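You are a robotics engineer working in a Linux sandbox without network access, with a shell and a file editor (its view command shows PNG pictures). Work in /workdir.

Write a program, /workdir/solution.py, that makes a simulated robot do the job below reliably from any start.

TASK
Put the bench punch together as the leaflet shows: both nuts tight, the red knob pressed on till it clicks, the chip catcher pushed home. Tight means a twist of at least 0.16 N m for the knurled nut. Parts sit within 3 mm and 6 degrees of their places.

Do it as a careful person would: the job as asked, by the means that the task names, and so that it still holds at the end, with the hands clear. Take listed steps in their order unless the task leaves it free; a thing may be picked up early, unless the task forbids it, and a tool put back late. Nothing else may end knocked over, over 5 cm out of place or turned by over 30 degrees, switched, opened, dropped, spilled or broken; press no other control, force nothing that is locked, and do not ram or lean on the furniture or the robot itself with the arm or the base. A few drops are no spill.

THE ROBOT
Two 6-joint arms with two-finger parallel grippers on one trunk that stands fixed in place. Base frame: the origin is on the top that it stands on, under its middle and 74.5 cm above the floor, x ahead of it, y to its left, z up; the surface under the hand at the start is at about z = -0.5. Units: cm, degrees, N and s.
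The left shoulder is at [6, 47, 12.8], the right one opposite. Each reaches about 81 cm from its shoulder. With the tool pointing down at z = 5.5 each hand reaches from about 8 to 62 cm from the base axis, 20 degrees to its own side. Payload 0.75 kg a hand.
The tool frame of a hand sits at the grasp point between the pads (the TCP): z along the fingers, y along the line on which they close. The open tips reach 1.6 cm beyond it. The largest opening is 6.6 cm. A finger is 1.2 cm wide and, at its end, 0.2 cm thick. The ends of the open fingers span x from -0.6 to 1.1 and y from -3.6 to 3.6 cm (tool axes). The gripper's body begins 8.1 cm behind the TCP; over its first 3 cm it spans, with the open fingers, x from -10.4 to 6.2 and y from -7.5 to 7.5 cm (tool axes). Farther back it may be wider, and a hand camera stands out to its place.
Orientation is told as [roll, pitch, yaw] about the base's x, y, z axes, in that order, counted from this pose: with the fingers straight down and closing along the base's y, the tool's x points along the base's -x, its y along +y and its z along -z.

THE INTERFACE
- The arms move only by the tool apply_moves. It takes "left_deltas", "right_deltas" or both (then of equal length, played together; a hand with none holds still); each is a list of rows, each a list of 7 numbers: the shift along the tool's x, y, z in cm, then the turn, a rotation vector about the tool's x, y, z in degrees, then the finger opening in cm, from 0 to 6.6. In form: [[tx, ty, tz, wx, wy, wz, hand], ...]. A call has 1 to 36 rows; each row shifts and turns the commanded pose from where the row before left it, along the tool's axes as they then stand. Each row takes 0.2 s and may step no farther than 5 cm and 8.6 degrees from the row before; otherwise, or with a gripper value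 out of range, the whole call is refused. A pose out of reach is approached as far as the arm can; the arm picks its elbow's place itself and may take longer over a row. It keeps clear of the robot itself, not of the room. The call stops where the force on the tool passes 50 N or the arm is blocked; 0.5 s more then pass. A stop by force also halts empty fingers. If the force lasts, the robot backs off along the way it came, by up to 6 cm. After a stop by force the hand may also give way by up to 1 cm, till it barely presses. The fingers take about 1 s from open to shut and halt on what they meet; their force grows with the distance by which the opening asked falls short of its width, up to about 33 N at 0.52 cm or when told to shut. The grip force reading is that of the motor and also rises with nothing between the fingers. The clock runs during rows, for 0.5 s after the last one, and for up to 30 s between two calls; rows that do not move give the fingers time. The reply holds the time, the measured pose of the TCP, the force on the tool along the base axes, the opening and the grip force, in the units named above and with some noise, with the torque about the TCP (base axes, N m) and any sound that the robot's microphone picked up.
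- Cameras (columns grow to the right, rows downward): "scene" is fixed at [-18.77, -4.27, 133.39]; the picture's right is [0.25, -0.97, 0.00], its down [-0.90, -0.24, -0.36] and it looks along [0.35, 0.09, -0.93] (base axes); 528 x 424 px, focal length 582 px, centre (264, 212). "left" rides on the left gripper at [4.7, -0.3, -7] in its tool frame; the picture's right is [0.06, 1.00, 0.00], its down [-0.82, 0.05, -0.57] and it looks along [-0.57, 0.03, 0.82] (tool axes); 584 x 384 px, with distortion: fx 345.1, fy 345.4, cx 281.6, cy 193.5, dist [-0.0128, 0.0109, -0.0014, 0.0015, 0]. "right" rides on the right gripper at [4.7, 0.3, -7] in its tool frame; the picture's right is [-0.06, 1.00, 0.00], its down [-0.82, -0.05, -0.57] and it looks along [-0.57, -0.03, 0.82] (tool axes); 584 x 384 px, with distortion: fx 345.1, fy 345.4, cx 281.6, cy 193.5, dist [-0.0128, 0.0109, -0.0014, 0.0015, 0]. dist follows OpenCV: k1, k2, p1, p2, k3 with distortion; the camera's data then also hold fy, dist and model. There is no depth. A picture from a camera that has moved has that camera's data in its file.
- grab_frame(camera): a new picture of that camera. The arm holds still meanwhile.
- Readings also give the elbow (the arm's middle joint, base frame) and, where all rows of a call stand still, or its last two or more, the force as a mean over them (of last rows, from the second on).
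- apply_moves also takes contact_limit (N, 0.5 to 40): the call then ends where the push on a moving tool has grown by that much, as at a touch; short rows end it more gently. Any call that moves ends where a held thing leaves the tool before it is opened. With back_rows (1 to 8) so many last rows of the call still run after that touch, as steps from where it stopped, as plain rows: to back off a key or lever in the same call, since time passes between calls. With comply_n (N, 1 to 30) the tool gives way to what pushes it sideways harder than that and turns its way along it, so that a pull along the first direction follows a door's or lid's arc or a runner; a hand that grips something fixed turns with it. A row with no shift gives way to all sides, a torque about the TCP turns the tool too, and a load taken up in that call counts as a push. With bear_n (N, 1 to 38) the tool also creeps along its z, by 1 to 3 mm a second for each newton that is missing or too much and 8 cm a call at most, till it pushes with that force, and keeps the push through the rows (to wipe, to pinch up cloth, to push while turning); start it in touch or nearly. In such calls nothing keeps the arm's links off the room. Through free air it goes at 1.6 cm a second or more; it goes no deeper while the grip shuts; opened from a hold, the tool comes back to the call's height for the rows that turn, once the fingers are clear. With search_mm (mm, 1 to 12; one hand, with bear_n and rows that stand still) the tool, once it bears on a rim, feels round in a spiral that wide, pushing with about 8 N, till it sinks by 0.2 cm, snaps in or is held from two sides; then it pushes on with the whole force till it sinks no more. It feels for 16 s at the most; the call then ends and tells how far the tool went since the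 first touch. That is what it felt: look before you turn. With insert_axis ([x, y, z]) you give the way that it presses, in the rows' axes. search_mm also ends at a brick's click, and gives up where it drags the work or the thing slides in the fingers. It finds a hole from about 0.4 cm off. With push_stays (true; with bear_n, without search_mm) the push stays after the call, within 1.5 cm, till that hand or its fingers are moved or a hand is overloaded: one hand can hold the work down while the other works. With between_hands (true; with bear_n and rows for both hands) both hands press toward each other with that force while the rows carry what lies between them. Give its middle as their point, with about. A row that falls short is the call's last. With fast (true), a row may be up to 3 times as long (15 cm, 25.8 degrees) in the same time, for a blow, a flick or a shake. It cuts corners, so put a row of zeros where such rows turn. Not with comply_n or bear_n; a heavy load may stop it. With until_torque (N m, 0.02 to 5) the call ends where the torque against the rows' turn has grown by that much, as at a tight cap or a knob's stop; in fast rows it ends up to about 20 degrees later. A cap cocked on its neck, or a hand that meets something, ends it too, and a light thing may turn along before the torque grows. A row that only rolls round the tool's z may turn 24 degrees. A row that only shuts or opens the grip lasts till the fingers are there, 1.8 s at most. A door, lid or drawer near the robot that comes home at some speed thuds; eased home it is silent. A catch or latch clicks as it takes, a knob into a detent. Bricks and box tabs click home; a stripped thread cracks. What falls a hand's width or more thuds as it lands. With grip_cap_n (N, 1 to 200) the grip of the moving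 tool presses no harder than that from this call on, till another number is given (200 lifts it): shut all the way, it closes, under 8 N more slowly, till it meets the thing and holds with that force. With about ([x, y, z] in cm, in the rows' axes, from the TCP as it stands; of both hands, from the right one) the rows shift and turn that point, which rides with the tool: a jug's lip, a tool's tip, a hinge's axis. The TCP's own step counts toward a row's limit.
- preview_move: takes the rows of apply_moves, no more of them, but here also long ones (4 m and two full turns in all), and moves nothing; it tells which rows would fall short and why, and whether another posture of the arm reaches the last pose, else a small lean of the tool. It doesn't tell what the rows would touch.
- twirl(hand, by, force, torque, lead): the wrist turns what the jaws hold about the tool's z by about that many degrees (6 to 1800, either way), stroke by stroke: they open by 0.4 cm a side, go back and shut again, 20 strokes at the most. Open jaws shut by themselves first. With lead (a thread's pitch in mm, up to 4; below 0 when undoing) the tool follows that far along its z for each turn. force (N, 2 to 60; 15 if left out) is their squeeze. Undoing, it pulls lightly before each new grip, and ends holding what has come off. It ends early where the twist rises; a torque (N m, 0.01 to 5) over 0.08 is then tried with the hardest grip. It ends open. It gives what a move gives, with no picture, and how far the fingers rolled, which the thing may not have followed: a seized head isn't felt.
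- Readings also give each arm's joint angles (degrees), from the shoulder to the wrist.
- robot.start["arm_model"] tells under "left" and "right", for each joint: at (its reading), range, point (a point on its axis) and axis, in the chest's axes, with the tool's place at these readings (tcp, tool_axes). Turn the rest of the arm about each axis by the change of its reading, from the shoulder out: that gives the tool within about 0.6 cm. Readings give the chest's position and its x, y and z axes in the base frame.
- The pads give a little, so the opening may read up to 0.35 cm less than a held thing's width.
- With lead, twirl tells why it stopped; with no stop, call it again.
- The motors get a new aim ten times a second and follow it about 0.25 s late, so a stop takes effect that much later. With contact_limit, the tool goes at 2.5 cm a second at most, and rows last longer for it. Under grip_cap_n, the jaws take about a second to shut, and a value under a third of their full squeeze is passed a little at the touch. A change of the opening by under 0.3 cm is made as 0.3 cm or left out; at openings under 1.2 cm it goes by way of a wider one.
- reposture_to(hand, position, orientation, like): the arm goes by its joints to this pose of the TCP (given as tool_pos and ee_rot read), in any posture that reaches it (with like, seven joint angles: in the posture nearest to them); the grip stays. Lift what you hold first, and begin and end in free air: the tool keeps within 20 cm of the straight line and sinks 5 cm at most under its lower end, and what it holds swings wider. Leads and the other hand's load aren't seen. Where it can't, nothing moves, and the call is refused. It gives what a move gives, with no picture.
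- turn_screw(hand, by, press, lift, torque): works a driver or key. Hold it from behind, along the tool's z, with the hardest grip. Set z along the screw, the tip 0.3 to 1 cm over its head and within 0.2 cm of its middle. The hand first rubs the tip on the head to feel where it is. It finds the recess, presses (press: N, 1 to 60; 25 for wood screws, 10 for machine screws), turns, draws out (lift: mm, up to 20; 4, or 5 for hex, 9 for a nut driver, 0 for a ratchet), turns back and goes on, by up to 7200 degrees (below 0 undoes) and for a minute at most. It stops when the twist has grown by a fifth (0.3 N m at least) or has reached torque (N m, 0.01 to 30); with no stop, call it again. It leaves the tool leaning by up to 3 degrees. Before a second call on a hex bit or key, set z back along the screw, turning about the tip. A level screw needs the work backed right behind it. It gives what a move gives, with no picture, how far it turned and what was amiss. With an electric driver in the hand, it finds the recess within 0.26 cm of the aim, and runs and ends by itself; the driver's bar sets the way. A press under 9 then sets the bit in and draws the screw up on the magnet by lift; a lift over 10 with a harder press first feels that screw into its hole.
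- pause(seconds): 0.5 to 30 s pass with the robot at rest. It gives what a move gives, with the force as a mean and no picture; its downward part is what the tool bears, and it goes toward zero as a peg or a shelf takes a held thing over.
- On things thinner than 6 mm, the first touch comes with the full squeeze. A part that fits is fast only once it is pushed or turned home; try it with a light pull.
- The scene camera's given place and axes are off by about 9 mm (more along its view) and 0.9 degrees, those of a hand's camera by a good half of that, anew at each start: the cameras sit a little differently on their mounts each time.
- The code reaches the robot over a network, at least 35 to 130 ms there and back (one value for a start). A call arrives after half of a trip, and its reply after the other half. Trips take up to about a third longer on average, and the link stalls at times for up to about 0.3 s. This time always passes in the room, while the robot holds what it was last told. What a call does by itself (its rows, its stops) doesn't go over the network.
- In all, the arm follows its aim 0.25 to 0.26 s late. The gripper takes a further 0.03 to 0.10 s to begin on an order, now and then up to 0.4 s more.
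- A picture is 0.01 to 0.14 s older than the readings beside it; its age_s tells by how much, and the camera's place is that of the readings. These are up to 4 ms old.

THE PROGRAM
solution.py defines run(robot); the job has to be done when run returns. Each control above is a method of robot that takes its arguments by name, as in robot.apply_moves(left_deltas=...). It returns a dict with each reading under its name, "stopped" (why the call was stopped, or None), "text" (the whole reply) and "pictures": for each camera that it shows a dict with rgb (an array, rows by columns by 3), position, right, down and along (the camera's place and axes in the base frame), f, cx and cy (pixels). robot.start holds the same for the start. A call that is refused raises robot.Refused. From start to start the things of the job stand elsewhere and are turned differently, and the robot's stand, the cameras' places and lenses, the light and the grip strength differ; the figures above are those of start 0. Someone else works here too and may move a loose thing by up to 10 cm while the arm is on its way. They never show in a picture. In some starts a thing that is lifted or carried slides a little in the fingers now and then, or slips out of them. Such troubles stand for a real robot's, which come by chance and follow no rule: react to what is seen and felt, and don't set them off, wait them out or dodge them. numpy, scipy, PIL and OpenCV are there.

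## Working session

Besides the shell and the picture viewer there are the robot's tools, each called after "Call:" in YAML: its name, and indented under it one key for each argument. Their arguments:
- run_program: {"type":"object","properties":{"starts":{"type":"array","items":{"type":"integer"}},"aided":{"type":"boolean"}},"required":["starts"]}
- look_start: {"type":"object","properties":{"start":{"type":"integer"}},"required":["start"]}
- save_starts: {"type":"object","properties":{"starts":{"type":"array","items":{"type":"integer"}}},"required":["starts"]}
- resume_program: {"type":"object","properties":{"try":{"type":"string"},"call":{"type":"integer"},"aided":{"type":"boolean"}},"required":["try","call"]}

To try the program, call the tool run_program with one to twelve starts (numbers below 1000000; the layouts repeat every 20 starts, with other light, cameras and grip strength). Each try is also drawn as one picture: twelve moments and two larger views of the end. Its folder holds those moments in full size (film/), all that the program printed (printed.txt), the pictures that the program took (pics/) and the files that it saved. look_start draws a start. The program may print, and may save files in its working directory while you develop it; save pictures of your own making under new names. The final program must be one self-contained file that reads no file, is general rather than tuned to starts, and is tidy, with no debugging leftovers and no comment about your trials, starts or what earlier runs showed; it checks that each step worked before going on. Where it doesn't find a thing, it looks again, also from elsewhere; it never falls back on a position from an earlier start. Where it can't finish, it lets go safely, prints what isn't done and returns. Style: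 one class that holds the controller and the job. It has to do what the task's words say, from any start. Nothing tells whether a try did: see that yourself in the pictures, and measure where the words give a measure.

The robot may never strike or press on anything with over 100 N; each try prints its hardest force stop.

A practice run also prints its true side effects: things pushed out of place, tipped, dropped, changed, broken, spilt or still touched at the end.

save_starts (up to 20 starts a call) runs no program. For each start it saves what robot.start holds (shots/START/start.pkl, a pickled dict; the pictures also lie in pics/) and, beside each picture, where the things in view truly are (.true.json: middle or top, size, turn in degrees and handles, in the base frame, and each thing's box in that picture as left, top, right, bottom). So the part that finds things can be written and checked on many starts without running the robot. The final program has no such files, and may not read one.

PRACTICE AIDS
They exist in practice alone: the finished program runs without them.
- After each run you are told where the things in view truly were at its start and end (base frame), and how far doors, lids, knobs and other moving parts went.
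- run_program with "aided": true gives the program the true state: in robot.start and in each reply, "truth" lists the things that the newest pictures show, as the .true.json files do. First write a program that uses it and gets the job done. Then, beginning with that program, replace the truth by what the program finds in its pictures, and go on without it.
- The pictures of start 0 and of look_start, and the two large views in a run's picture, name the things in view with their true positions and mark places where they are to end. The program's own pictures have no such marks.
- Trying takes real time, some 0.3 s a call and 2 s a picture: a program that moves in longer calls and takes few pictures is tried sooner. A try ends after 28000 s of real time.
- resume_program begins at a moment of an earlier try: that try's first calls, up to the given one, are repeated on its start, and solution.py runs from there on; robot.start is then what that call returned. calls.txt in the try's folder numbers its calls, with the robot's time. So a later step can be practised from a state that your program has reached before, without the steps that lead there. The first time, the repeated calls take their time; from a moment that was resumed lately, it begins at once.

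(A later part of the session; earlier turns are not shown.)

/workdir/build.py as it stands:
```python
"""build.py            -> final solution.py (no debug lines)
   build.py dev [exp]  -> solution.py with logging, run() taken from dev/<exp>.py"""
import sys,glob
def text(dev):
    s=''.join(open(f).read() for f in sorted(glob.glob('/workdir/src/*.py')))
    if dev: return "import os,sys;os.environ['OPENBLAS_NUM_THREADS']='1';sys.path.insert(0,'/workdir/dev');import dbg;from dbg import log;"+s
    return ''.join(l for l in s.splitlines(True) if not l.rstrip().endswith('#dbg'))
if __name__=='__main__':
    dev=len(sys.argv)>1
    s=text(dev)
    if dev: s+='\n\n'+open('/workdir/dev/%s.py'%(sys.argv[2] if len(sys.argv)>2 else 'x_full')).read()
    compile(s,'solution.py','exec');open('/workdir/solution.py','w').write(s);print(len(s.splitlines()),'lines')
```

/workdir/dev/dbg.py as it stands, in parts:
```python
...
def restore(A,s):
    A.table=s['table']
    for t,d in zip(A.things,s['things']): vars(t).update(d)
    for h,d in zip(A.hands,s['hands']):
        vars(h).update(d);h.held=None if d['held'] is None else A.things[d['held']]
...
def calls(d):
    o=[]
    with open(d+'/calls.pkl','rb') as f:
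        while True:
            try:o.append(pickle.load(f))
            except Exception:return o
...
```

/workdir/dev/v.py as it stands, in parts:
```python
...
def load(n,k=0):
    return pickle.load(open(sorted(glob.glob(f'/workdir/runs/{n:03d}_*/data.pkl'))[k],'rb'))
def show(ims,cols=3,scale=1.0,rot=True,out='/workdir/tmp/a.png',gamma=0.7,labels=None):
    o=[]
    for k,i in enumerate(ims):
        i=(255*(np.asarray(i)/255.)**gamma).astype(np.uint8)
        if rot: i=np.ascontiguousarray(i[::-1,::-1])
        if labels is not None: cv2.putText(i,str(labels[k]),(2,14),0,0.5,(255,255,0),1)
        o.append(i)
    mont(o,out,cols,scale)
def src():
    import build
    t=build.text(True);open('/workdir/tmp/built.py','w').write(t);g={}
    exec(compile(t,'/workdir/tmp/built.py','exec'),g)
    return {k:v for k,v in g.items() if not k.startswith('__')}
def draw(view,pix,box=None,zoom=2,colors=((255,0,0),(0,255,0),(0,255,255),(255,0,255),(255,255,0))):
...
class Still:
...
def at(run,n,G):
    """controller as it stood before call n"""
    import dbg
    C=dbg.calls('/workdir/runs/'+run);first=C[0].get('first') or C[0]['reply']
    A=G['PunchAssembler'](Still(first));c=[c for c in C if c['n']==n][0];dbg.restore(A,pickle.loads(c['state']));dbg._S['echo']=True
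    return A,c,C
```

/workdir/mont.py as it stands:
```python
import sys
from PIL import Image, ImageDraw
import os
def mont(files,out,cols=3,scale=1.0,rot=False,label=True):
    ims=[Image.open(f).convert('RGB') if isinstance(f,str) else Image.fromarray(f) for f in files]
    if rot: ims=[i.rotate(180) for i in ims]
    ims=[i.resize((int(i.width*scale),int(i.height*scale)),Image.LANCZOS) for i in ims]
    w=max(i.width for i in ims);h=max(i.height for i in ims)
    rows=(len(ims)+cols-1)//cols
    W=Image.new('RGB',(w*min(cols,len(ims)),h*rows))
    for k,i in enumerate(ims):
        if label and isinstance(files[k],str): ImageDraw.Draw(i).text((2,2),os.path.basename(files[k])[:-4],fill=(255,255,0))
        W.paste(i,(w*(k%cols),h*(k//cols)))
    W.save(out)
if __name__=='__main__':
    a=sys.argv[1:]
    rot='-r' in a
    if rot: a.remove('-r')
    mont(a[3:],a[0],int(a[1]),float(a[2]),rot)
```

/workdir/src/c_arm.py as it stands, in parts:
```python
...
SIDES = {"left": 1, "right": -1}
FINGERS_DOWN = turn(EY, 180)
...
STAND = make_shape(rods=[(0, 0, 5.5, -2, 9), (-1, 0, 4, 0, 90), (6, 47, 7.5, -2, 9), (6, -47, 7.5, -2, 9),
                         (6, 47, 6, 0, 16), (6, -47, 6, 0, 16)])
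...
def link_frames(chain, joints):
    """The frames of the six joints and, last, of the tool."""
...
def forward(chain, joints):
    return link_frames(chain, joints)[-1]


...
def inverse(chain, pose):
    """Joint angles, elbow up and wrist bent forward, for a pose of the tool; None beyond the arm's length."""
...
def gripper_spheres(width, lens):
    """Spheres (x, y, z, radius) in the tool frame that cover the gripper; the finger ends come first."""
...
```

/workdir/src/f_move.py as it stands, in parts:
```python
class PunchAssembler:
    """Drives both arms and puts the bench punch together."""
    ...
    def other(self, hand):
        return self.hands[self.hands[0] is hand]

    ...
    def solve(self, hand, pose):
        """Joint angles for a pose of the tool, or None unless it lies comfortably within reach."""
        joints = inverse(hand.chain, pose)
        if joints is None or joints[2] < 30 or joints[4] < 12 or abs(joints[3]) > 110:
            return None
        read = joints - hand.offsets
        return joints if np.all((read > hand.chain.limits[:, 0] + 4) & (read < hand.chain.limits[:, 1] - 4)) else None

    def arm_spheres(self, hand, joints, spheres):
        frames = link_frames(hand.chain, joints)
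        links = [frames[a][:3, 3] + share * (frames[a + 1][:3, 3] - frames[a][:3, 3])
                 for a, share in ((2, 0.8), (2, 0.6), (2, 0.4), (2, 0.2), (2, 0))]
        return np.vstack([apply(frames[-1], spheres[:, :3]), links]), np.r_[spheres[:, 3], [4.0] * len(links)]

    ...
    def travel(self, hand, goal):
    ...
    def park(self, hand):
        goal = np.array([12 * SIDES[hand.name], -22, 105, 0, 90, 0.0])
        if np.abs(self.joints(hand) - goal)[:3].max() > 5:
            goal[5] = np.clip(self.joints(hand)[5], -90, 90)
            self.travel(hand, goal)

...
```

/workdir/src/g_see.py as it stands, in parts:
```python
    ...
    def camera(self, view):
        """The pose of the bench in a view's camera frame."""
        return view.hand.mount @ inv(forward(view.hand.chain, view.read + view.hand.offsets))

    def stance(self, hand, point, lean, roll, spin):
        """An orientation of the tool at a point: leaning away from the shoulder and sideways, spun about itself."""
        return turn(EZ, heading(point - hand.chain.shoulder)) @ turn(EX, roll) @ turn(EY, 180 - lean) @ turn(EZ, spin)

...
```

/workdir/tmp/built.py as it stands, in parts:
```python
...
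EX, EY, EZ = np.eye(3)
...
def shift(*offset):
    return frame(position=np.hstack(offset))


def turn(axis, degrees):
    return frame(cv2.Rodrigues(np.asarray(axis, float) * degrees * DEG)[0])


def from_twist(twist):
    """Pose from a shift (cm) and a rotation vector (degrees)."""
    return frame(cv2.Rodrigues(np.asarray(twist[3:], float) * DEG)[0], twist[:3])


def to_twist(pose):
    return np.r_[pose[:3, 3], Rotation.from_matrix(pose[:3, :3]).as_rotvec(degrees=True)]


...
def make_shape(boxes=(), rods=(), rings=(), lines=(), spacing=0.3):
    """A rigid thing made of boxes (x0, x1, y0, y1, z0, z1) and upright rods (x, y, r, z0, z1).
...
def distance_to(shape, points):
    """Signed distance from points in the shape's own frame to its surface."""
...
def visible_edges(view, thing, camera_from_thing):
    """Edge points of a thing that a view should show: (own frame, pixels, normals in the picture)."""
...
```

Call:
run_program:
  starts: [20,21,22,23,24,25,28,29,30,31]

```text
start 20: the program ran to its end; ended at 206 s after 113 calls; force stops 0; side effects: none; picture: runs/011_start20/film.png
truly, at the start (base frame, cm): bench punch base middle [31.2, 5.2, 5.4], turned 178.0 degrees; chip catcher middle [26.9, 46.1, 1.2], turned -37.0 degrees; guide block middle [45.5, 35.6, 2.2], turned -88.0 degrees; press bar middle [37.9, 35.2, 2.3], turned -88.0 degrees; die bush middle [22.0, -19.5, 1.1], turned -13.0 degrees; punch spring middle [41.4, -25.4, 1.5], turned -176.0 degrees; cutter pin middle [24.7, -24.1, 2.6], turned -132.0 degrees; die bush middle [35.0, -19.0, 1.2], turned 79.0 degrees; punch spring middle [43.8, -9.1, 0.7], turned 133.0 degrees; cutter pin middle [40.6, -20.7, 2.6], turned 80.0 degrees; knurled nut middle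 [22.7, -9.1, 0.2], turned -113.0 degrees; knurled nut middle [32.0, -11.3, 0.6], turned 55.0 degrees; palm knob middle [26.6, 29.7, 1.6], turned 29.0 degrees; punch parts board middle [35.2, -20.6, 1.3], turned -92.0 degrees; punch bar board middle [35.7, 35.1, 0.4], turned -88.0 degrees; punch leaflet middle [62.3, 17.1, 12.7], turned -92.0 degrees
truly, at the end (base frame, cm): bench punch base middle [31.2, 5.2, 5.4], turned 178.0 degrees; chip catcher middle [26.9, 46.1, 1.2], turned -37.0 degrees; guide block middle [45.5, 35.6, 2.2], turned -88.0 degrees; press bar middle [37.9, 35.2, 2.3], turned -88.0 degrees; die bush middle [22.0, -19.5, 1.1], turned -13.0 degrees; punch spring middle [41.4, -25.4, 1.5], turned -176.0 degrees; cutter pin middle [24.7, -24.1, 2.6], turned -132.0 degrees; die bush middle [35.0, -19.0, 1.2], turned 79.0 degrees; punch spring middle [52.7, -8.8, 0.7], turned 133.0 degrees; cutter pin middle [40.6, -20.7, 2.6], turned 80.0 degrees; knurled nut middle [22.7, -9.1, 0.2], turned -113.0 degrees; knurled nut middle [32.0, -11.3, 0.6], turned 55.0 degrees; palm knob middle [26.6, 29.7, 1.6], turned 29.0 degrees; punch bar board middle [35.7, 35.1, 0.4], turned -88.0 degrees; punch leaflet middle [62.3, 17.1, 12.7], turned -92.0 degrees; punch parts board middle [35.2, -20.6, 1.3], turned -92.0 degrees

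start 21: the program ran to its end; ended at 205 s after 113 calls; force stops 0; side effects: none; picture: runs/011_start21/film.png
truly, at the start (base frame, cm): bench punch base middle [26.3, 1.4, 5.0], turned -33.0 degrees; chip catcher middle [22.2, 42.2, 0.7], turned -142.0 degrees; guide block middle [46.1, 35.6, 1.2], turned -82.0 degrees; press bar middle [36.8, 33.5, 1.9], turned -93.0 degrees; die bush middle [26.0, -12.3, 0.0], turned -5.0 degrees; punch spring middle [30.5, -17.1, 1.0], turned 34.0 degrees; cutter pin middle [39.1, -15.9, 2.2], turned 150.0 degrees; die bush middle [39.0, -24.7, 0.7], turned -88.0 degrees; punch spring middle [14.6, -14.5, -0.2], turned -95.0 degrees; cutter pin middle [28.9, -30.1, 2.2], turned -131.0 degrees; knurled nut middle [17.6, -20.0, 0.5], turned 89.0 degrees; knurled nut middle [21.1, -29.9, 0.5], turned -54.0 degrees; palm knob middle [27.5, 24.2, 1.2], turned -58.0 degrees; punch parts board middle [29.3, -22.9, 0.8], turned -95.0 degrees; punch bar board middle [32.4, 29.5, -0.1], turned -95.0 degrees; punch leaflet middle [57.5, -0.3, 12.3], turned -92.0 degrees
truly, at the end (base frame, cm): bench punch base middle [26.3, 1.4, 5.0], turned -33.0 degrees; chip catcher middle [22.2, 42.2, 0.7], turned -142.0 degrees; guide block middle [46.1, 35.6, 1.2], turned -82.0 degrees; press bar middle [36.8, 33.5, 1.9], turned -93.0 degrees; die bush middle [26.0, -12.3, 0.0], turned -5.0 degrees; punch spring middle [30.5, -17.1, 1.0], turned 34.0 degrees; cutter pin middle [39.1, -15.9, 2.2], turned 150.0 degrees; die bush middle [39.0, -24.7, 0.7], turned -88.0 degrees; punch spring middle [14.6, -14.5, -0.2], turned -95.0 degrees; cutter pin middle [28.9, -30.1, 2.2], turned -131.0 degrees; knurled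 nut middle [17.6, -20.0, 0.5], turned 89.0 degrees; knurled nut middle [21.1, -29.9, 0.5], turned -54.0 degrees; palm knob middle [27.5, 24.2, 1.2], turned -58.0 degrees; punch bar board middle [32.4, 29.5, -0.1], turned -95.0 degrees; punch parts board middle [29.3, -22.9, 0.8], turned -95.0 degrees

start 22: the program ran to its end; ended at 215 s after 113 calls; force stops 0; side effects: none; picture: runs/011_start22/film.png
truly, at the start (base frame, cm): bench punch base middle [28.4, 2.4, 5.8], turned -77.0 degrees; chip catcher middle [25.2, 33.8, 1.5], turned 97.0 degrees; guide block middle [43.2, 41.3, 2.3], turned -89.0 degrees; press bar middle [32.6, 34.7, 2.3], turned -83.0 degrees; die bush middle [41.1, -15.3, 1.5], turned 71.0 degrees; punch spring middle [21.2, -14.4, 1.8], turned -4.0 degrees; cutter pin middle [20.6, -17.6, 3.0], turned 96.0 degrees; die bush middle [36.5, -11.8, 0.8], turned -6.0 degrees; punch spring middle [24.5, -25.6, 1.8], turned -54.0 degrees; cutter pin middle [38.0, -22.8, 3.0], turned 158.0 degrees; knurled nut middle [26.7, -12.3, 0.7], turned 94.0 degrees; knurled nut middle [17.8, -28.9, 0.9], turned -33.0 degrees; palm knob middle [25.8, 24.4, 2.0], turned 176.0 degrees; punch parts board middle [32.5, -22.5, 1.6], turned -94.0 degrees; punch bar board middle [34.1, 31.5, 0.7], turned -83.0 degrees; punch leaflet middle [60.3, 1.2, 13.1], turned -91.0 degrees
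truly, at the end (base frame, cm): bench punch base middle [28.4, 2.4, 5.8], turned -77.0 degrees; chip catcher middle [25.2, 33.8, 1.5], turned 97.0 degrees; guide block middle [43.2, 41.3, 2.3], turned -89.0 degrees; press bar middle [32.6, 34.7, 2.3], turned -83.0 degrees; die bush middle [41.1, -15.3, 1.5], turned 71.0 degrees; punch spring middle [21.2, -14.4, 1.8], turned -4.0 degrees; cutter pin middle [20.6, -17.6, 3.0], turned 96.0 degrees; die bush middle [36.5, -11.8, 0.8], turned -6.0 degrees; punch spring middle [24.5, -25.6, 1.8], turned -54.0 degrees; cutter pin middle [38.0, -22.8, 3.0], turned 158.0 degrees; knurled nut middle [26.7, -12.3, 0.7], turned 94.0 degrees; knurled nut middle [17.8, -28.9, 0.9], turned -33.0 degrees; palm knob middle [25.8, 24.4, 2.0], turned 176.0 degrees; punch bar board middle [34.1, 31.5, 0.7], turned -83.0 degrees; punch leaflet middle [60.3, 1.2, 13.1], turned -91.0 degrees; punch parts board middle [32.5, -22.5, 1.6], turned -94.0 degrees

start 23: the program ran to its end; ended at 149 s after 84 calls; force stops 0; side effects: none; picture: runs/011_start23/film.png
truly, at the start (base frame, cm): bench punch base middle [30.8, -0.8, 5.1], turned -15.0 degrees; chip catcher middle [26.0, 31.4, 0.8], turned 39.0 degrees; guide block middle [48.6, 29.2, 0.7], turned -124.0 degrees; press bar middle [36.1, 24.5, 2.0], turned -92.0 degrees; die bush middle [24.0, -35.7, 0.8], turned 128.0 degrees; punch spring middle [37.5, -20.4, 1.1], turned -145.0 degrees; die bush middle [32.7, -23.1, 0.8], turned -25.0 degrees; punch spring middle [36.3, -29.0, 1.1], turned 148.0 degrees; cutter pin middle [23.5, -20.7, 2.3], turned 88.0 degrees; knurled nut middle [20.0, -26.2, 0.6], turned 142.0 degrees; knurled nut middle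 [18.0, -34.8, 0.3], turned 52.0 degrees; palm knob middle [22.6, 14.3, 1.3], turned -18.0 degrees; punch parts board middle [32.3, -28.4, 0.9], turned -91.0 degrees; punch bar board middle [33.9, 24.6, 0.0], turned -92.0 degrees; punch leaflet middle [57.9, -4.5, 12.4], turned -91.0 degrees
truly, at the end (base frame, cm): bench punch base middle [30.8, -0.8, 5.1], turned -15.0 degrees; chip catcher middle [26.0, 31.4, 0.8], turned 39.0 degrees; guide block middle [48.6, 29.2, 0.7], turned -124.0 degrees; press bar middle [36.1, 24.5, 2.0], turned -92.0 degrees; punch spring middle [37.5, -20.4, 1.1], turned -145.0 degrees; cutter pin middle [41.4, -34.4, 2.3], turned 114.0 degrees; die bush middle [32.7, -23.1, 0.8], turned -25.0 degrees; punch spring middle [36.3, -29.0, 1.1], turned 148.0 degrees; cutter pin middle [23.5, -20.7, 2.3], turned 88.0 degrees; knurled nut middle [20.0, -26.2, 0.6], turned 142.0 degrees; palm knob middle [22.6, 14.3, 1.3], turned -18.0 degrees; punch parts board middle [32.3, -28.4, 0.9], turned -91.0 degrees; punch leaflet middle [57.9, -4.5, 12.4], turned -91.0 degrees; punch bar board middle [33.9, 24.6, 0.0], turned -92.0 degrees
EXC

start 24: the program ran to its end; ended at 207 s after 114 calls; force stops 0; side effects: none; picture: runs/011_start24/film.png
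truly, at the start (base frame, cm): bench punch base middle [26.2, -4.3, 5.6], turned 159.0 degrees; chip catcher middle [19.9, 27.2, 1.3], turned -78.0 degrees; guide block middle [46.1, 26.7, 1.9], turned -122.0 degrees; press bar middle [33.8, 18.7, 2.5], turned -92.0 degrees; die bush middle [18.0, -24.4, 1.3], turned 108.0 degrees; punch spring middle [23.1, -34.9, 1.6], turned -49.0 degrees; cutter pin middle [35.6, -24.5, 2.8], turned 120.0 degrees; die bush middle [31.0, -40.3, 1.3], turned 169.0 degrees; punch spring middle [36.2, -32.7, 1.6], turned 0.0 degrees; cutter pin middle [27.8, -33.3, 2.8], turned -122.0 degrees; knurled nut middle [21.7, -39.6, 1.1], turned -86.0 degrees; knurled nut middle [28.4, -23.3, 0.8], turned 159.0 degrees; palm knob middle [23.1, 13.6, 1.8], turned -137.0 degrees; punch bar board middle [31.6, 18.8, 0.5], turned -92.0 degrees; punch parts board middle [29.8, -32.6, 1.4], turned -92.0 degrees; punch leaflet middle [55.8, -9.2, 12.9], turned -92.0 degrees
truly, at the end (base frame, cm): bench punch base middle [26.2, -4.3, 5.6], turned 159.0 degrees; chip catcher middle [19.9, 27.2, 1.3], turned -78.0 degrees; guide block middle [46.1, 26.7, 1.9], turned -122.0 degrees; press bar middle [33.8, 18.7, 2.5], turned -92.0 degrees; die bush middle [18.0, -24.4, 1.3], turned 108.0 degrees; punch spring middle [23.1, -34.9, 1.6], turned -49.0 degrees; cutter pin middle [35.6, -24.5, 2.8], turned 120.0 degrees; die bush middle [31.0, -40.3, 1.3], turned 169.0 degrees; punch spring middle [36.2, -32.7, 1.6], turned 0.0 degrees; cutter pin middle [27.8, -33.3, 2.8], turned -122.0 degrees; knurled nut middle [21.7, -39.6, 1.1], turned -86.0 degrees; knurled nut middle [28.4, -23.3, 0.8], turned 159.0 degrees; palm knob middle [23.1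, 13.6, 1.8], turned -137.0 degrees; punch bar board middle [31.6, 18.8, 0.5], turned -92.0 degrees; punch parts board middle [29.8, -32.6, 1.4], turned -92.0 degrees; punch leaflet middle [55.8, -9.2, 12.9], turned -92.0 degrees

start 25: the program ran to its end; ended at 205 s after 113 calls; force stops 0; side effects: none; picture: runs/011_start25/film.png
truly, at the start (base frame, cm): bench punch base middle [23.1, -2.7, 5.7], turned -176.0 degrees; chip catcher middle [20.6, 33.3, 1.5], turned 6.0 degrees; guide block middle [40.3, 21.2, 2.5], turned -99.0 degrees; press bar middle [32.8, 22.4, 2.6], turned -99.0 degrees; die bush middle [11.4, -20.0, 0.8], turned -92.0 degrees; punch spring middle [25.9, -35.6, 1.8], turned -62.0 degrees; cutter pin middle [23.3, -22.4, 2.9], turned 121.0 degrees; die bush middle [29.8, -22.4, 1.4], turned 117.0 degrees; punch spring middle [17.8, -26.4, 1.8], turned -116.0 degrees; cutter pin middle [36.5, -32.7, 2.9], turned -95.0 degrees; knurled nut middle [18.9, -31.1, 1.3], turned -35.0 degrees; knurled nut middle [35.6, -19.2, 1.0], turned 172.0 degrees; palm knob middle [18.8, 14.9, 1.9], turned -29.0 degrees; punch bar board middle [30.7, 22.7, 0.7], turned -99.0 degrees; punch leaflet middle [54.7, -7.2, 13.0], turned -94.0 degrees; punch parts board middle [27.3, -28.4, 1.6], turned -95.0 degrees
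truly, at the end (base frame, cm): bench punch base middle [23.1, -2.7, 5.7], turned -176.0 degrees; chip catcher middle [20.6, 33.3, 1.5], turned 6.0 degrees; guide block middle [40.3, 21.2, 2.5], turned -99.0 degrees; press bar middle [32.8, 22.4, 2.6], turned -99.0 degrees; die bush middle [11.4, -20.0, 0.8], turned -92.0 degrees; punch spring middle [25.9, -35.6, 1.8], turned -62.0 degrees; cutter pin middle [23.3, -22.4, 2.9], turned 121.0 degrees; die bush middle [29.8, -22.4, 1.4], turned 117.0 degrees; punch spring middle [17.8, -26.4, 1.8], turned -116.0 degrees; cutter pin middle [36.5, -32.7, 2.9], turned -95.0 degrees; knurled nut middle [18.9, -31.1, 1.3], turned -35.0 degrees; knurled nut middle [35.6, -19.2, 1.0], turned 172.0 degrees; palm knob middle [18.8, 14.9, 1.9], turned -29.0 degrees; punch bar board middle [30.7, 22.7, 0.7], turned -99.0 degrees; punch parts board middle [27.3, -28.4, 1.6], turned -95.0 degrees

start 28: the program ran to its end; ended at 151 s after 81 calls; force stops 0; side effects: none; picture: runs/011_start28/film.png
truly, at the start (base frame, cm): bench punch base middle [22.8, -3.9, 5.3], turned 36.0 degrees; chip catcher middle [19.4, 30.6, 1.0], turned -149.0 degrees; guide block middle [39.8, 30.2, 1.8], turned -107.0 degrees; press bar middle [30.3, 23.1, 2.2], turned -97.0 degrees; die bush middle [16.0, -24.1, 1.0], turned -97.0 degrees; punch spring middle [25.7, -24.9, 1.3], turned -97.0 degrees; cutter pin middle [24.3, -21.1, 2.5], turned 31.0 degrees; die bush middle [19.8, -35.3, 1.0], turned -160.0 degrees; punch spring middle [27.6, -29.3, 1.3], turned -79.0 degrees; cutter pin middle [29.8, -39.5, 1.7], turned -7.0 degrees; knurled nut middle [12.1, -20.0, 0.8], turned -46.0 degrees; knurled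 nut middle [8.9, -31.3, 0.8], turned 24.0 degrees; palm knob middle [17.1, 14.3, 1.5], turned 58.0 degrees; punch leaflet middle [49.5, -6.6, 12.6], turned -97.0 degrees; punch parts board middle [21.8, -28.0, 1.1], turned -97.0 degrees; punch bar board middle [28.1, 23.3, 0.2], turned -97.0 degrees
truly, at the end (base frame, cm): bench punch base middle [22.8, -3.9, 5.3], turned 36.0 degrees; chip catcher middle [19.4, 30.6, 1.0], turned -149.0 degrees; guide block middle [39.8, 30.2, 1.8], turned -107.0 degrees; press bar middle [30.3, 23.1, 2.2], turned -97.0 degrees; die bush middle [16.0, -24.1, 1.0], turned -97.0 degrees; punch spring middle [25.7, -24.9, 1.3], turned -97.0 degrees; cutter pin middle [24.3, -21.1, 2.5], turned 31.0 degrees; die bush middle [19.8, -35.3, 1.0], turned -160.0 degrees; punch spring middle [27.6, -29.3, 1.3], turned -79.0 degrees; cutter pin middle [29.8, -39.5, 1.7], turned -7.0 degrees; knurled nut middle [12.1, -20.0, 0.8], turned -46.0 degrees; knurled nut middle [8.9, -31.3, 0.8], turned 24.0 degrees; palm knob middle [17.1, 14.3, 1.5], turned 58.0 degrees; punch parts board middle [21.8, -28.0, 1.1], turned -97.0 degrees; punch bar board middle [28.1, 23.3, 0.2], turned -97.0 degrees; punch leaflet middle [49.9, -6.5, 12.6], turned -96.0 degrees
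EXC

start 29: the program ran to its end; ended at 203 s after 113 calls; force stops 0; side effects: none; picture: runs/011_start29/film.png
truly, at the start (base frame, cm): bench punch base middle [33.1, -1.0, 5.0], turned -180.0 degrees; chip catcher middle [23.9, 27.3, 0.8], turned 91.0 degrees; guide block middle [42.0, 26.5, 1.8], turned -88.0 degrees; press bar middle [34.4, 26.2, 1.9], turned -88.0 degrees; die bush middle [25.0, -34.7, 0.7], turned -153.0 degrees; punch spring middle [30.4, -16.0, -0.1], turned -179.0 degrees; cutter pin middle [29.5, -22.8, 2.2], turned -9.0 degrees; die bush middle [35.0, -19.3, 0.7], turned 87.0 degrees; punch spring middle [38.0, -26.2, 1.1], turned 137.0 degrees; cutter pin middle [39.9, -10.7, 1.4], turned 49.0 degrees; knurled nut middle [19.9, -21.8, 0.1], turned -25.0 degrees; knurled nut middle [21.5, -28.0, 0.6], turned 82.0 degrees; palm knob middle [21.4, 13.9, 1.2], turned -8.0 degrees; punch parts board middle [34.5, -26.3, 0.9], turned -88.0 degrees; punch bar board middle [32.2, 26.1, 0.0], turned -88.0 degrees; punch leaflet middle [59.2, -2.6, 12.3], turned -86.0 degrees
truly, at the end (base frame, cm): bench punch base middle [33.1, -1.0, 5.0], turned -180.0 degrees; chip catcher middle [23.9, 27.3, 0.8], turned 91.0 degrees; guide block middle [42.0, 26.5, 1.8], turned -88.0 degrees; press bar middle [34.4, 26.2, 1.9], turned -88.0 degrees; punch spring middle [30.4, -16.0, -0.1], turned -179.0 degrees; cutter pin middle [29.5, -22.8, 2.2], turned -9.0 degrees; die bush middle [35.0, -19.3, 0.7], turned 87.0 degrees; cutter pin middle [39.9, -10.7, 1.4], turned 49.0 degrees; knurled nut middle [19.9, -21.8, 0.1], turned -25.0 degrees; palm knob middle [21.4, 13.9, 1.2], turned -8.0 degrees; punch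 bar board middle [32.2, 26.1, 0.0], turned -88.0 degrees; punch parts board middle [34.5, -26.3, 0.9], turned -88.0 degrees; punch leaflet middle [59.2, -2.6, 12.3], turned -86.0 degrees

start 30: the program ran to its end; ended at 169 s after 92 calls; force stops 0; side effects: none; picture: runs/011_start30/film.png
truly, at the start (base frame, cm): bench punch base middle [31.6, -4.4, 5.7], turned -15.0 degrees; chip catcher middle [21.1, 31.7, 1.4], turned -85.0 degrees; guide block middle [48.1, 31.4, 1.3], turned 64.0 degrees; press bar middle [36.2, 24.7, 2.6], turned -88.0 degrees; die bush middle [29.4, -15.8, 0.6], turned -101.0 degrees; punch spring middle [43.8, -19.9, 1.7], turned -142.0 degrees; cutter pin middle [23.8, -23.9, 2.9], turned 132.0 degrees; die bush middle [38.1, -29.0, 1.4], turned 14.0 degrees; punch spring middle [20.0, -29.8, 0.5], turned -88.0 degrees; cutter pin middle [45.3, -35.1, 2.9], turned 152.0 degrees; knurled nut middle [21.4, -34.7, 0.7], turned -31.0 degrees; knurled nut middle [26.7, -31.6, 1.2], turned -88.0 degrees; palm knob middle [24.2, 14.7, 1.9], turned 3.0 degrees; punch parts board middle [35.6, -27.8, 1.5], turned -88.0 degrees; punch bar board middle [34.0, 24.6, 0.6], turned -88.0 degrees; punch leaflet middle [61.1, -4.1, 13.0], turned -89.0 degrees
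truly, at the end (base frame, cm): bench punch base middle [31.6, -4.4, 5.7], turned -15.0 degrees; chip catcher middle [21.1, 31.7, 1.4], turned -85.0 degrees; guide block middle [48.1, 31.4, 1.3], turned 64.0 degrees; press bar middle [36.2, 24.7, 2.6], turned -88.0 degrees; die bush middle [29.4, -15.8, 0.6], turned -101.0 degrees; punch spring middle [43.8, -19.9, 1.7], turned -142.0 degrees; cutter pin middle [23.8, -23.9, 2.9], turned 132.0 degrees; die bush middle [38.1, -29.0, 1.4], turned 14.0 degrees; punch spring middle [20.0, -29.8, 0.5], turned -88.0 degrees; cutter pin middle [45.3, -35.1, 2.9], turned 152.0 degrees; knurled nut middle [21.4, -34.7, 0.7], turned -31.0 degrees; knurled nut middle [26.7, -31.6, 1.2], turned -88.0 degrees; palm knob middle [24.2, 14.7, 1.9], turned 3.0 degrees; punch parts board middle [35.6, -27.8, 1.5], turned -88.0 degrees; punch bar board middle [34.0, 24.6, 0.6], turned -88.0 degrees
EXC

start 31: the program ran to its end; ended at 121 s after 69 calls; force stops 0; side effects: none; picture: runs/011_start31/film.png
truly, at the start (base frame, cm): bench punch base middle [25.1, 3.7, 5.0], turned -178.0 degrees; chip catcher middle [15.3, 30.4, 0.7], turned 13.0 degrees; guide block middle [34.0, 23.5, 1.7], turned -92.0 degrees; press bar middle [26.4, 23.7, 1.9], turned -92.0 degrees; die bush middle [16.3, -20.4, 0.7], turned -171.0 degrees; punch spring middle [25.8, -24.3, 1.0], turned -133.0 degrees; cutter pin middle [34.0, -27.1, 2.2], turned 101.0 degrees; die bush middle [16.6, -35.8, 0.7], turned 3.0 degrees; punch spring middle [10.0, -33.6, -0.2], turned 91.0 degrees; cutter pin middle [33.4, -22.3, 2.2], turned 162.0 degrees; knurled nut middle [11.2, -27.3, 0.1], turned -106.0 degrees; knurled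 nut middle [27.2, -19.8, 0.5], turned -21.0 degrees; palm knob middle [20.0, 19.7, 1.2], turned 144.0 degrees; punch leaflet middle [51.1, -5.1, 12.3], turned -89.0 degrees; punch bar board middle [24.2, 23.8, -0.1], turned -92.0 degrees; punch parts board middle [25.5, -27.9, 0.8], turned -89.0 degrees
truly, at the end (base frame, cm): bench punch base middle [25.1, 3.7, 5.0], turned -178.0 degrees; chip catcher middle [15.3, 30.4, 0.7], turned 13.0 degrees; guide block middle [34.0, 23.5, 1.7], turned -92.0 degrees; press bar middle [26.4, 23.7, 1.9], turned -92.0 degrees; die bush middle [16.3, -20.4, 0.7], turned -171.0 degrees; punch spring middle [28.2, -28.9, 1.0], turned -134.0 degrees; cutter pin middle [34.0, -27.1, 2.2], turned 101.0 degrees; die bush middle [16.6, -35.8, 0.7], turned 3.0 degrees; punch spring middle [10.0, -33.6, -0.2], turned 91.0 degrees; cutter pin middle [33.4, -22.3, 2.2], turned 162.0 degrees; knurled nut middle [11.2, -27.3, 0.1], turned -106.0 degrees; knurled nut middle [27.2, -19.8, 0.5], turned -21.0 degrees; palm knob middle [20.0, 19.7, 1.2], turned 144.0 degrees; punch parts board middle [25.5, -27.9, 0.8], turned -89.0 degrees; punch bar board middle [24.2, 23.8, -0.1], turned -92.0 degrees; punch leaflet middle [51.1, -5.1, 12.3], turned -89.0 degrees
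EXC
```

```bash
cd /workdir; for k in 23 28 30 31; do echo == $k; grep -E "Error|>>" runs/011_start$k/log.txt | cut -c1-250; grep VIEW runs/011_start$k/log.txt | tail -1; done; grep -h "base err" runs/011*/log.txt; cd dev; python3 - <<'E'
import json
for k in range(20):
    L=json.load(open(f'/workdir/shots/{k}/pics/000_scene.true.json'))['things']
    l=[t for t in L if 'leaflet' in t['name']][0];b=[t for t in L if 'base' in t['name']][0]
    print(k,len(L),l['centre'][:2],l['yaw'],b['centre'][:2],end=' | ')
E
cd ..; python3 mont.py tmp/a.png 4 0.7 $(for k in 20 22 28 31; do ls runs/011_start$k/pics/000_scene.png; done) $(for k in 20 22 28 31; do ls runs/011_start$k/pics/*_scene.png | tail -1; done)
```

```text
== 23
TypeError: 'NoneType' object is not subscriptable
  84   149    6 VIEW pin 2 [23.19 -20.89 1.40]
== 28
  81   148    7   >> apply_moves None right hand out of reach, approached as far as the arm can: row 6 (row 6: the arm would meet the robot's body; short by 0.4 cm and 1.0 degrees)
    raise RuntimeError("the %s arm was stopped on its way" % hand.name)
RuntimeError: the right arm was stopped on its way
  80   148    7 VIEW spring 2 [27.46 -29.18 0.89]
== 30
  92   166    7   >> apply_moves None right hand out of reach, approached as far as the arm can: row 12 (row 12: the arm would meet the robot's body; short by 0.4 cm and 6.0 degrees)
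    raise RuntimeError("the %s arm was stopped on its way" % hand.name)
RuntimeError: the right arm was stopped on its way
  88   157    7 VIEW pin 2 [45.94 -35.04 1.92]
== 31
  69   115    5   >> apply_moves None right hand out of reach, approached as far as the arm can: row 26 (row 26: the arm would meet the robot's body; short by 0.6 cm and 0.0 degrees)
    raise RuntimeError("the %s arm was stopped on its way" % hand.name)
RuntimeError: the right arm was stopped on its way
  68   115    5 VIEW bush 2 [16.77 -20.50 0.61]
  64   105    5 base err [-0.11 0.21 0.02 0.00 0.00 -0.24]
  64   107    5 base err [-0.18 -0.50 -0.02 0.00 0.00 -0.96]
  64   106    5 base err [-0.09 0.00 -0.00 0.00 0.00 0.75]
  64   108    5 base err [-0.25 -0.27 -0.00 0.00 0.00 0.80]
  64   105    5 base err [0.42 -0.28 0.09 0.00 0.00 0.56]
  64   107    5 base err [-0.42 0.05 -0.13 0.00 0.00 -0.61]
  64   117    5 base err [-0.04 0.18 -0.01 0.00 0.00 0.10]
  64   104    5 base err [0.21 0.42 -0.19 0.00 0.00 0.10]
  64   105    5 base err [0.60 0.22 -0.08 0.00 0.00 0.03]
  64   106    5 base err [-0.46 0.11 0.01 0.00 0.00 0.09]
0 16 [62.3, 17.1] -92.0 [31.2, 5.2] | 1 16 [57.5, -0.3] -92.0 [26.3, 1.4] | 2 16 [60.3, 1.2] -91.0 [28.4, 2.4] | 3 15 [57.9, -4.5] -91.0 [30.8, -0.8] | 4 16 [55.8, -9.2] -92.0 [26.2, -4.3] | 5 16 [54.7, -7.2] -94.0 [23.1, -2.7] | 6 16 [60.2, -12.0] -91.0 [33.1, -3.2] | 7 16 [58.9, 9.8] -85.0 [29.4, 2.9] | 8 16 [49.5, -6.6] -97.0 [22.8, -3.9] | 9 16 [59.2, -2.5] -86.0 [33.1, -1.0] | 10 16 [61.1, -4.1] -89.0 [31.6, -4.4] | 11 16 [51.1, -5.1] -89.0 [25.1, 3.7] | 12 16 [58.1, -16.0] -98.0 [28.9, -7.0] | 13 16 [59.7, -4.2] -84.0 [27.7, -5.5] | 14 16 [53.8, -5.9] -90.0 [29.5, -5.0] | 15 16 [57.2, 1.5] -90.0 [28.5, 3.1] | 16 16 [54.9, -8.2] -94.0 [26.9, -5.8] | 17 16 [58.8, -7.9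] -96.0 [26.0, -9.0] | 18 16 [60.0, -8.4] -93.0 [28.0, -8.3] | 19 15 [60.6, 0.7] -93.0 [31.7, 3.6] | 
```

View /workdir/tmp/a.png

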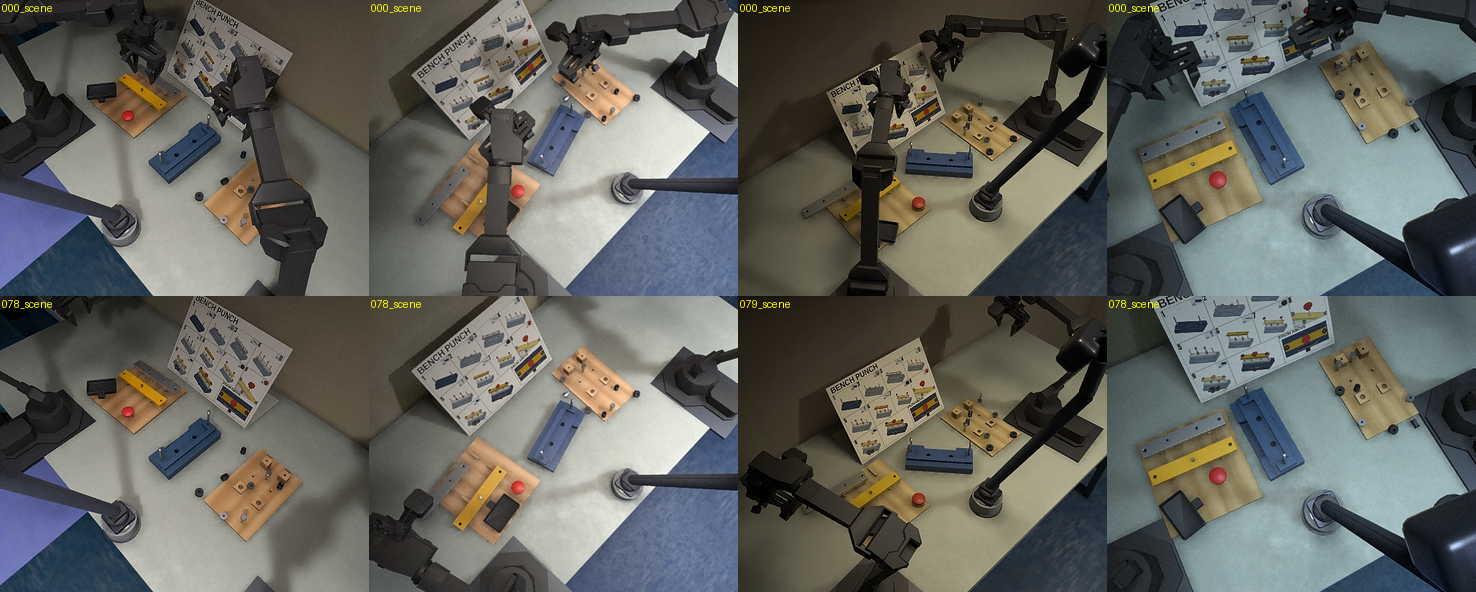

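```bash
cd /workdir/dev && cat > body.py <<'E'
from v import *
G=src();globals().update(G)
for run,n,row in (('011_start28',81,6),('011_start30',92,12),('011_start31',69,26)):
    A,c,C=at(run,n,G);h=A.hands[1];rows=c['kw']['right_deltas']
    prev=[x for x in C if x['n']<n and x['name']=='grab_frame'][-1];h0=pickle.loads(prev['state'])['hands'][1]
    P=forward(h.chain,h0['aim'])
    for x in C:
        if prev['n']<x['n']<n:
            for r in x['kw']['right_deltas']: P=P@from_twist(r[:6])
    S=gripper_spheres(h.width,inv(h.mount)[:3,3]);print(run,len(rows))
    for i,r in enumerate(rows):
        P=P@from_twist(r[:6]);q=inverse(h.chain,P)
        if abs(i+1-row)<=1:
            c_,r_=A.arm_spheres(h,q,S);d=distance_to(STAND,c_)-r_;j=d.argmin()
            F=link_frames(h.chain,q);up=np.linspace(F[1][:3,3],F[2][:3,3],10);fo=np.linspace(F[2][:3,3],F[3][:3,3],10)[:8]
            e=(cdist(c_[:len(S)],up).min(1)-r_[:len(S)]);f=(cdist(c_[:len(S)-3],fo).min(1)-r_[:len(S)-3])
            print('  ',i+1,q.round(0),P[:3,3].round(0),'stand %.1f'%d[j],c_[j].round(0),'upper %.1f'%e.min(),S[e.argmin()],'fore %.1f'%f.min(),S[f.argmin()])
E
python3 body.py; cd ..; cd runs/011_start31/pics;  python3 /workdir/mont.py -r /workdir/tmp/a.png 4 0.62 $(ls *_left.png | sed -n '8,15p') $(ls *_right.png | sed -n '8,15p')
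```

```text
011_start28 16
   5 [ 40. -22. 145.  11.  65.  31.] [ 17. -34.   7.] stand 5.1 [ 16. -39.  12.] upper 12.1 [ 1.798 -5.009 -4.6    1.1  ] fore 12.8 [ 1.   -3.2  -9.3   1.35]
   6 [ 43. -27. 149.   9.  64.  33.] [ 15. -35.   7.] stand 3.2 [ 15. -40.  11.] upper 10.2 [ 1.798 -5.009 -4.6    1.1  ] fore 12.8 [ 1.   -3.2  -9.3   1.35]
   7 [ 43. -28. 150.   8.  64.  34.] [ 15. -35.   6.] stand 2.6 [ 14. -40.  11.] upper 9.6 [ 1.798 -5.009 -4.6    1.1  ] fore 12.9 [ 1.   -3.2  -9.3   1.35]
011_start30 18
   11 [ 30. -26. 153.  -0.  49. -46.] [ 21. -38.   4.] stand 3.7 [ 16. -39.   9.] upper 10.6 [ 1.    6.4  -9.3   1.35] fore 13.2 [ -7.3   1.5 -13.6   2.2]
   12 [ 29. -25. 153.  -0.  49. -54.] [ 21. -39.   4.] stand 3.5 [ 16. -40.   9.] upper 10.1 [ 1.    6.4  -9.3   1.35] fore 12.9 [ -7.3   1.5 -13.6   2.2]
   13 [ 28. -25. 153.  -0.  49. -60.] [ 22. -39.   4.] stand 3.5 [ 16. -41.   9.] upper 9.8 [ 1.    6.4  -9.3   1.35] fore 12.6 [ -7.3   1.5 -13.6   2.2]
011_start31 27
   25 [  34.  -18.  145.   -0.   64. -108.] [ 19. -38.   5.] stand 3.9 [ 16. -41.  10.] upper 10.9 [-1.    6.4  -9.3   1.35] fore 9.3 [ -7.3   1.5 -13.6   2.2]
   26 [  34.  -17.  147.   -0.   61. -108.] [ 19. -38.   4.] stand 3.5 [ 16. -41.  10.] upper 10.6 [-1.    6.4  -9.3   1.35] fore 9.5 [ -7.3   1.5 -13.6   2.2]
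   27 [  34.  -17.  147.   -0.   61. -108.] [ 19. -38.   4.] stand 3.5 [ 16. -41.  10.] upper 10.6 [-1.    6.4  -9.3   1.35] fore 9.5 [ -7.3   1.5 -13.6   2.2]
```

View /workdir/tmp/a.png

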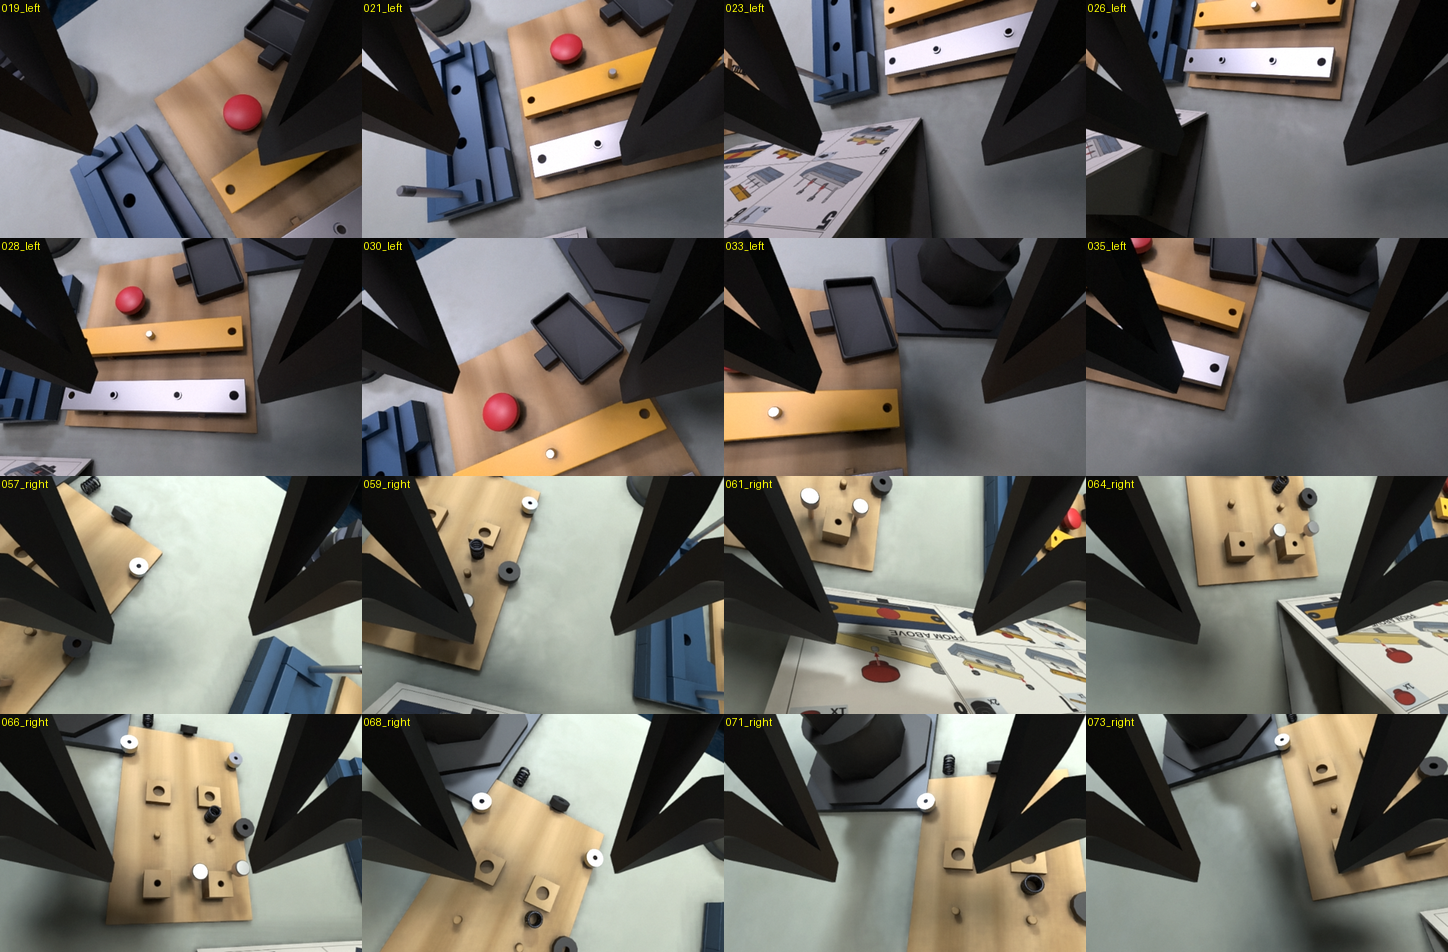

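```bash
cd /workdir && cat > dev/x_prev.py <<'E'
import pickle,re
def run(robot):
    A=PunchAssembler(robot);rng=np.random.default_rng(0);out=[];print(A.hands[1].chain.limits.T)
    for h,N in ((A.hands[1],330),(A.hands[0],70)):
      A.park(A.other(h));s=SIDES[h.name]
      A.travel(h,A.solve(h,shift(27,25*s,20)@turn(EZ,-45*s)@FINGERS_DOWN))
      P0=forward(h.chain,h.aim);n=0
      while n<N:
        pole=rng.random()<.3
        c=np.zeros(3) if pole else h.chain.shoulder*[1,1,0]
        az=rng.uniform(0,90)*s if pole else rng.uniform(-10,100)*-s
        d=turn(EZ,az)[:3,0];p=c+d*rng.uniform(24,30)+EZ*rng.choice([1.5,1.5,5,10,18])
        P=shift(p)@A.stance(h,p,rng.uniform(-45,35),rng.uniform(-25,25),rng.uniform(-170,170))
        if A.solve(h,P) is None: continue
        q0,q1=h.aim,inverse(h.chain,P)
        L=[forward(h.chain,q) for q in np.linspace(q0,q1,5)]
        for i in range(1,32):
            Q=shift(-d*.75*i)@P
            if A.solve(h,Q) is None or (Q[:3,3]-c)@d<4: break
            L.append(Q)
        if len(L)<10: continue
        rows=[[*to_twist(inv(a)@b).tolist(),3.0] for a,b in zip(L,L[1:])]
        t=robot.preview_move(**{h.name+'_deltas':rows})['text'];out.append((h.name,pole,L[1:],t));n+=1
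    pickle.dump(out,open('data.pkl','wb'))
E
python3 build.py dev x_prev; cd dev; cat >> v.py <<'E'
def replay(run,G,upto=None):
    """controller (state at the end or before call upto) and all hand views of a run; view.n = call number"""
    import dbg,os
    C=dbg.calls('/workdir/runs/'+run);first=C[0].get('first') or C[0]['reply']
    A=G['PunchAssembler'](Still(first));dbg._S['echo']=True
    c=[c for c in C if c.get('state') and (upto is None or c['n']<=upto)][-1];dbg.restore(A,pickle.loads(c['state']))
    files=[f for f in sorted(glob.glob(f'/workdir/runs/{run}/pics/*.png'),key=lambda f:int(os.path.basename(f).split('_')[0])) if not os.path.basename(f).startswith('000_')]
    grabs=[c for c in C if c['name']=='grab_frame'];files=files[len(files)-len(grabs):] if C[0].get('first') else files
    class V(dict):
        def __missing__(s,n):
            c,f=s.idx[n];cam=c['kw']['camera'];p=dict(c['reply']['pictures'][cam]);p['rgb']=cv2.imread(f)[:,:,::-1]
            v=G['make_view'](p);v.n=n;v.file=f;v.picture=p
            if cam!='scene':
                st=pickle.loads(c['state'])['hands'][cam=='right'];h=A.hands[cam=='right']
                v.hand,v.read,v.width=h,G['inverse'](h.chain,G['camera_pose'](p)@h.told_mount),st['width']
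                v.load=None if st['held'] is None else (A.things[st['held']],st['grip'])
                G['mask_fingers'](v,h.finger_mount,st['width'])
            s[n]=v;return v
    views=V();views.idx={c['n']:(c,f) for c,f in zip(grabs,files)}
    return A,views,C
E
python3 - <<'E'
from v import *
G=src();globals().update(G)
A,V,C=replay('011_start31',G)
sh=make_shape(boxes=[(-12,16.5,s*47-10,s*47+10,A.table,0) for s in(-1,1)],rods=[(6,s*47,5.5,0,9) for s in (-1,1)]+[(0,0,5.5,A.table,3)])
ims=[]
for n,(c,f) in V.idx.items():
    if any(x in f for x in('033_left','071_right','019_left','068_right')):
        v=V[n];ims.append(draw(v,[visible_edges(v,Record(shape=sh),A.camera(v))[1]],zoom=2))
show(ims,2,.6)
E
```

```text
931 lines
```

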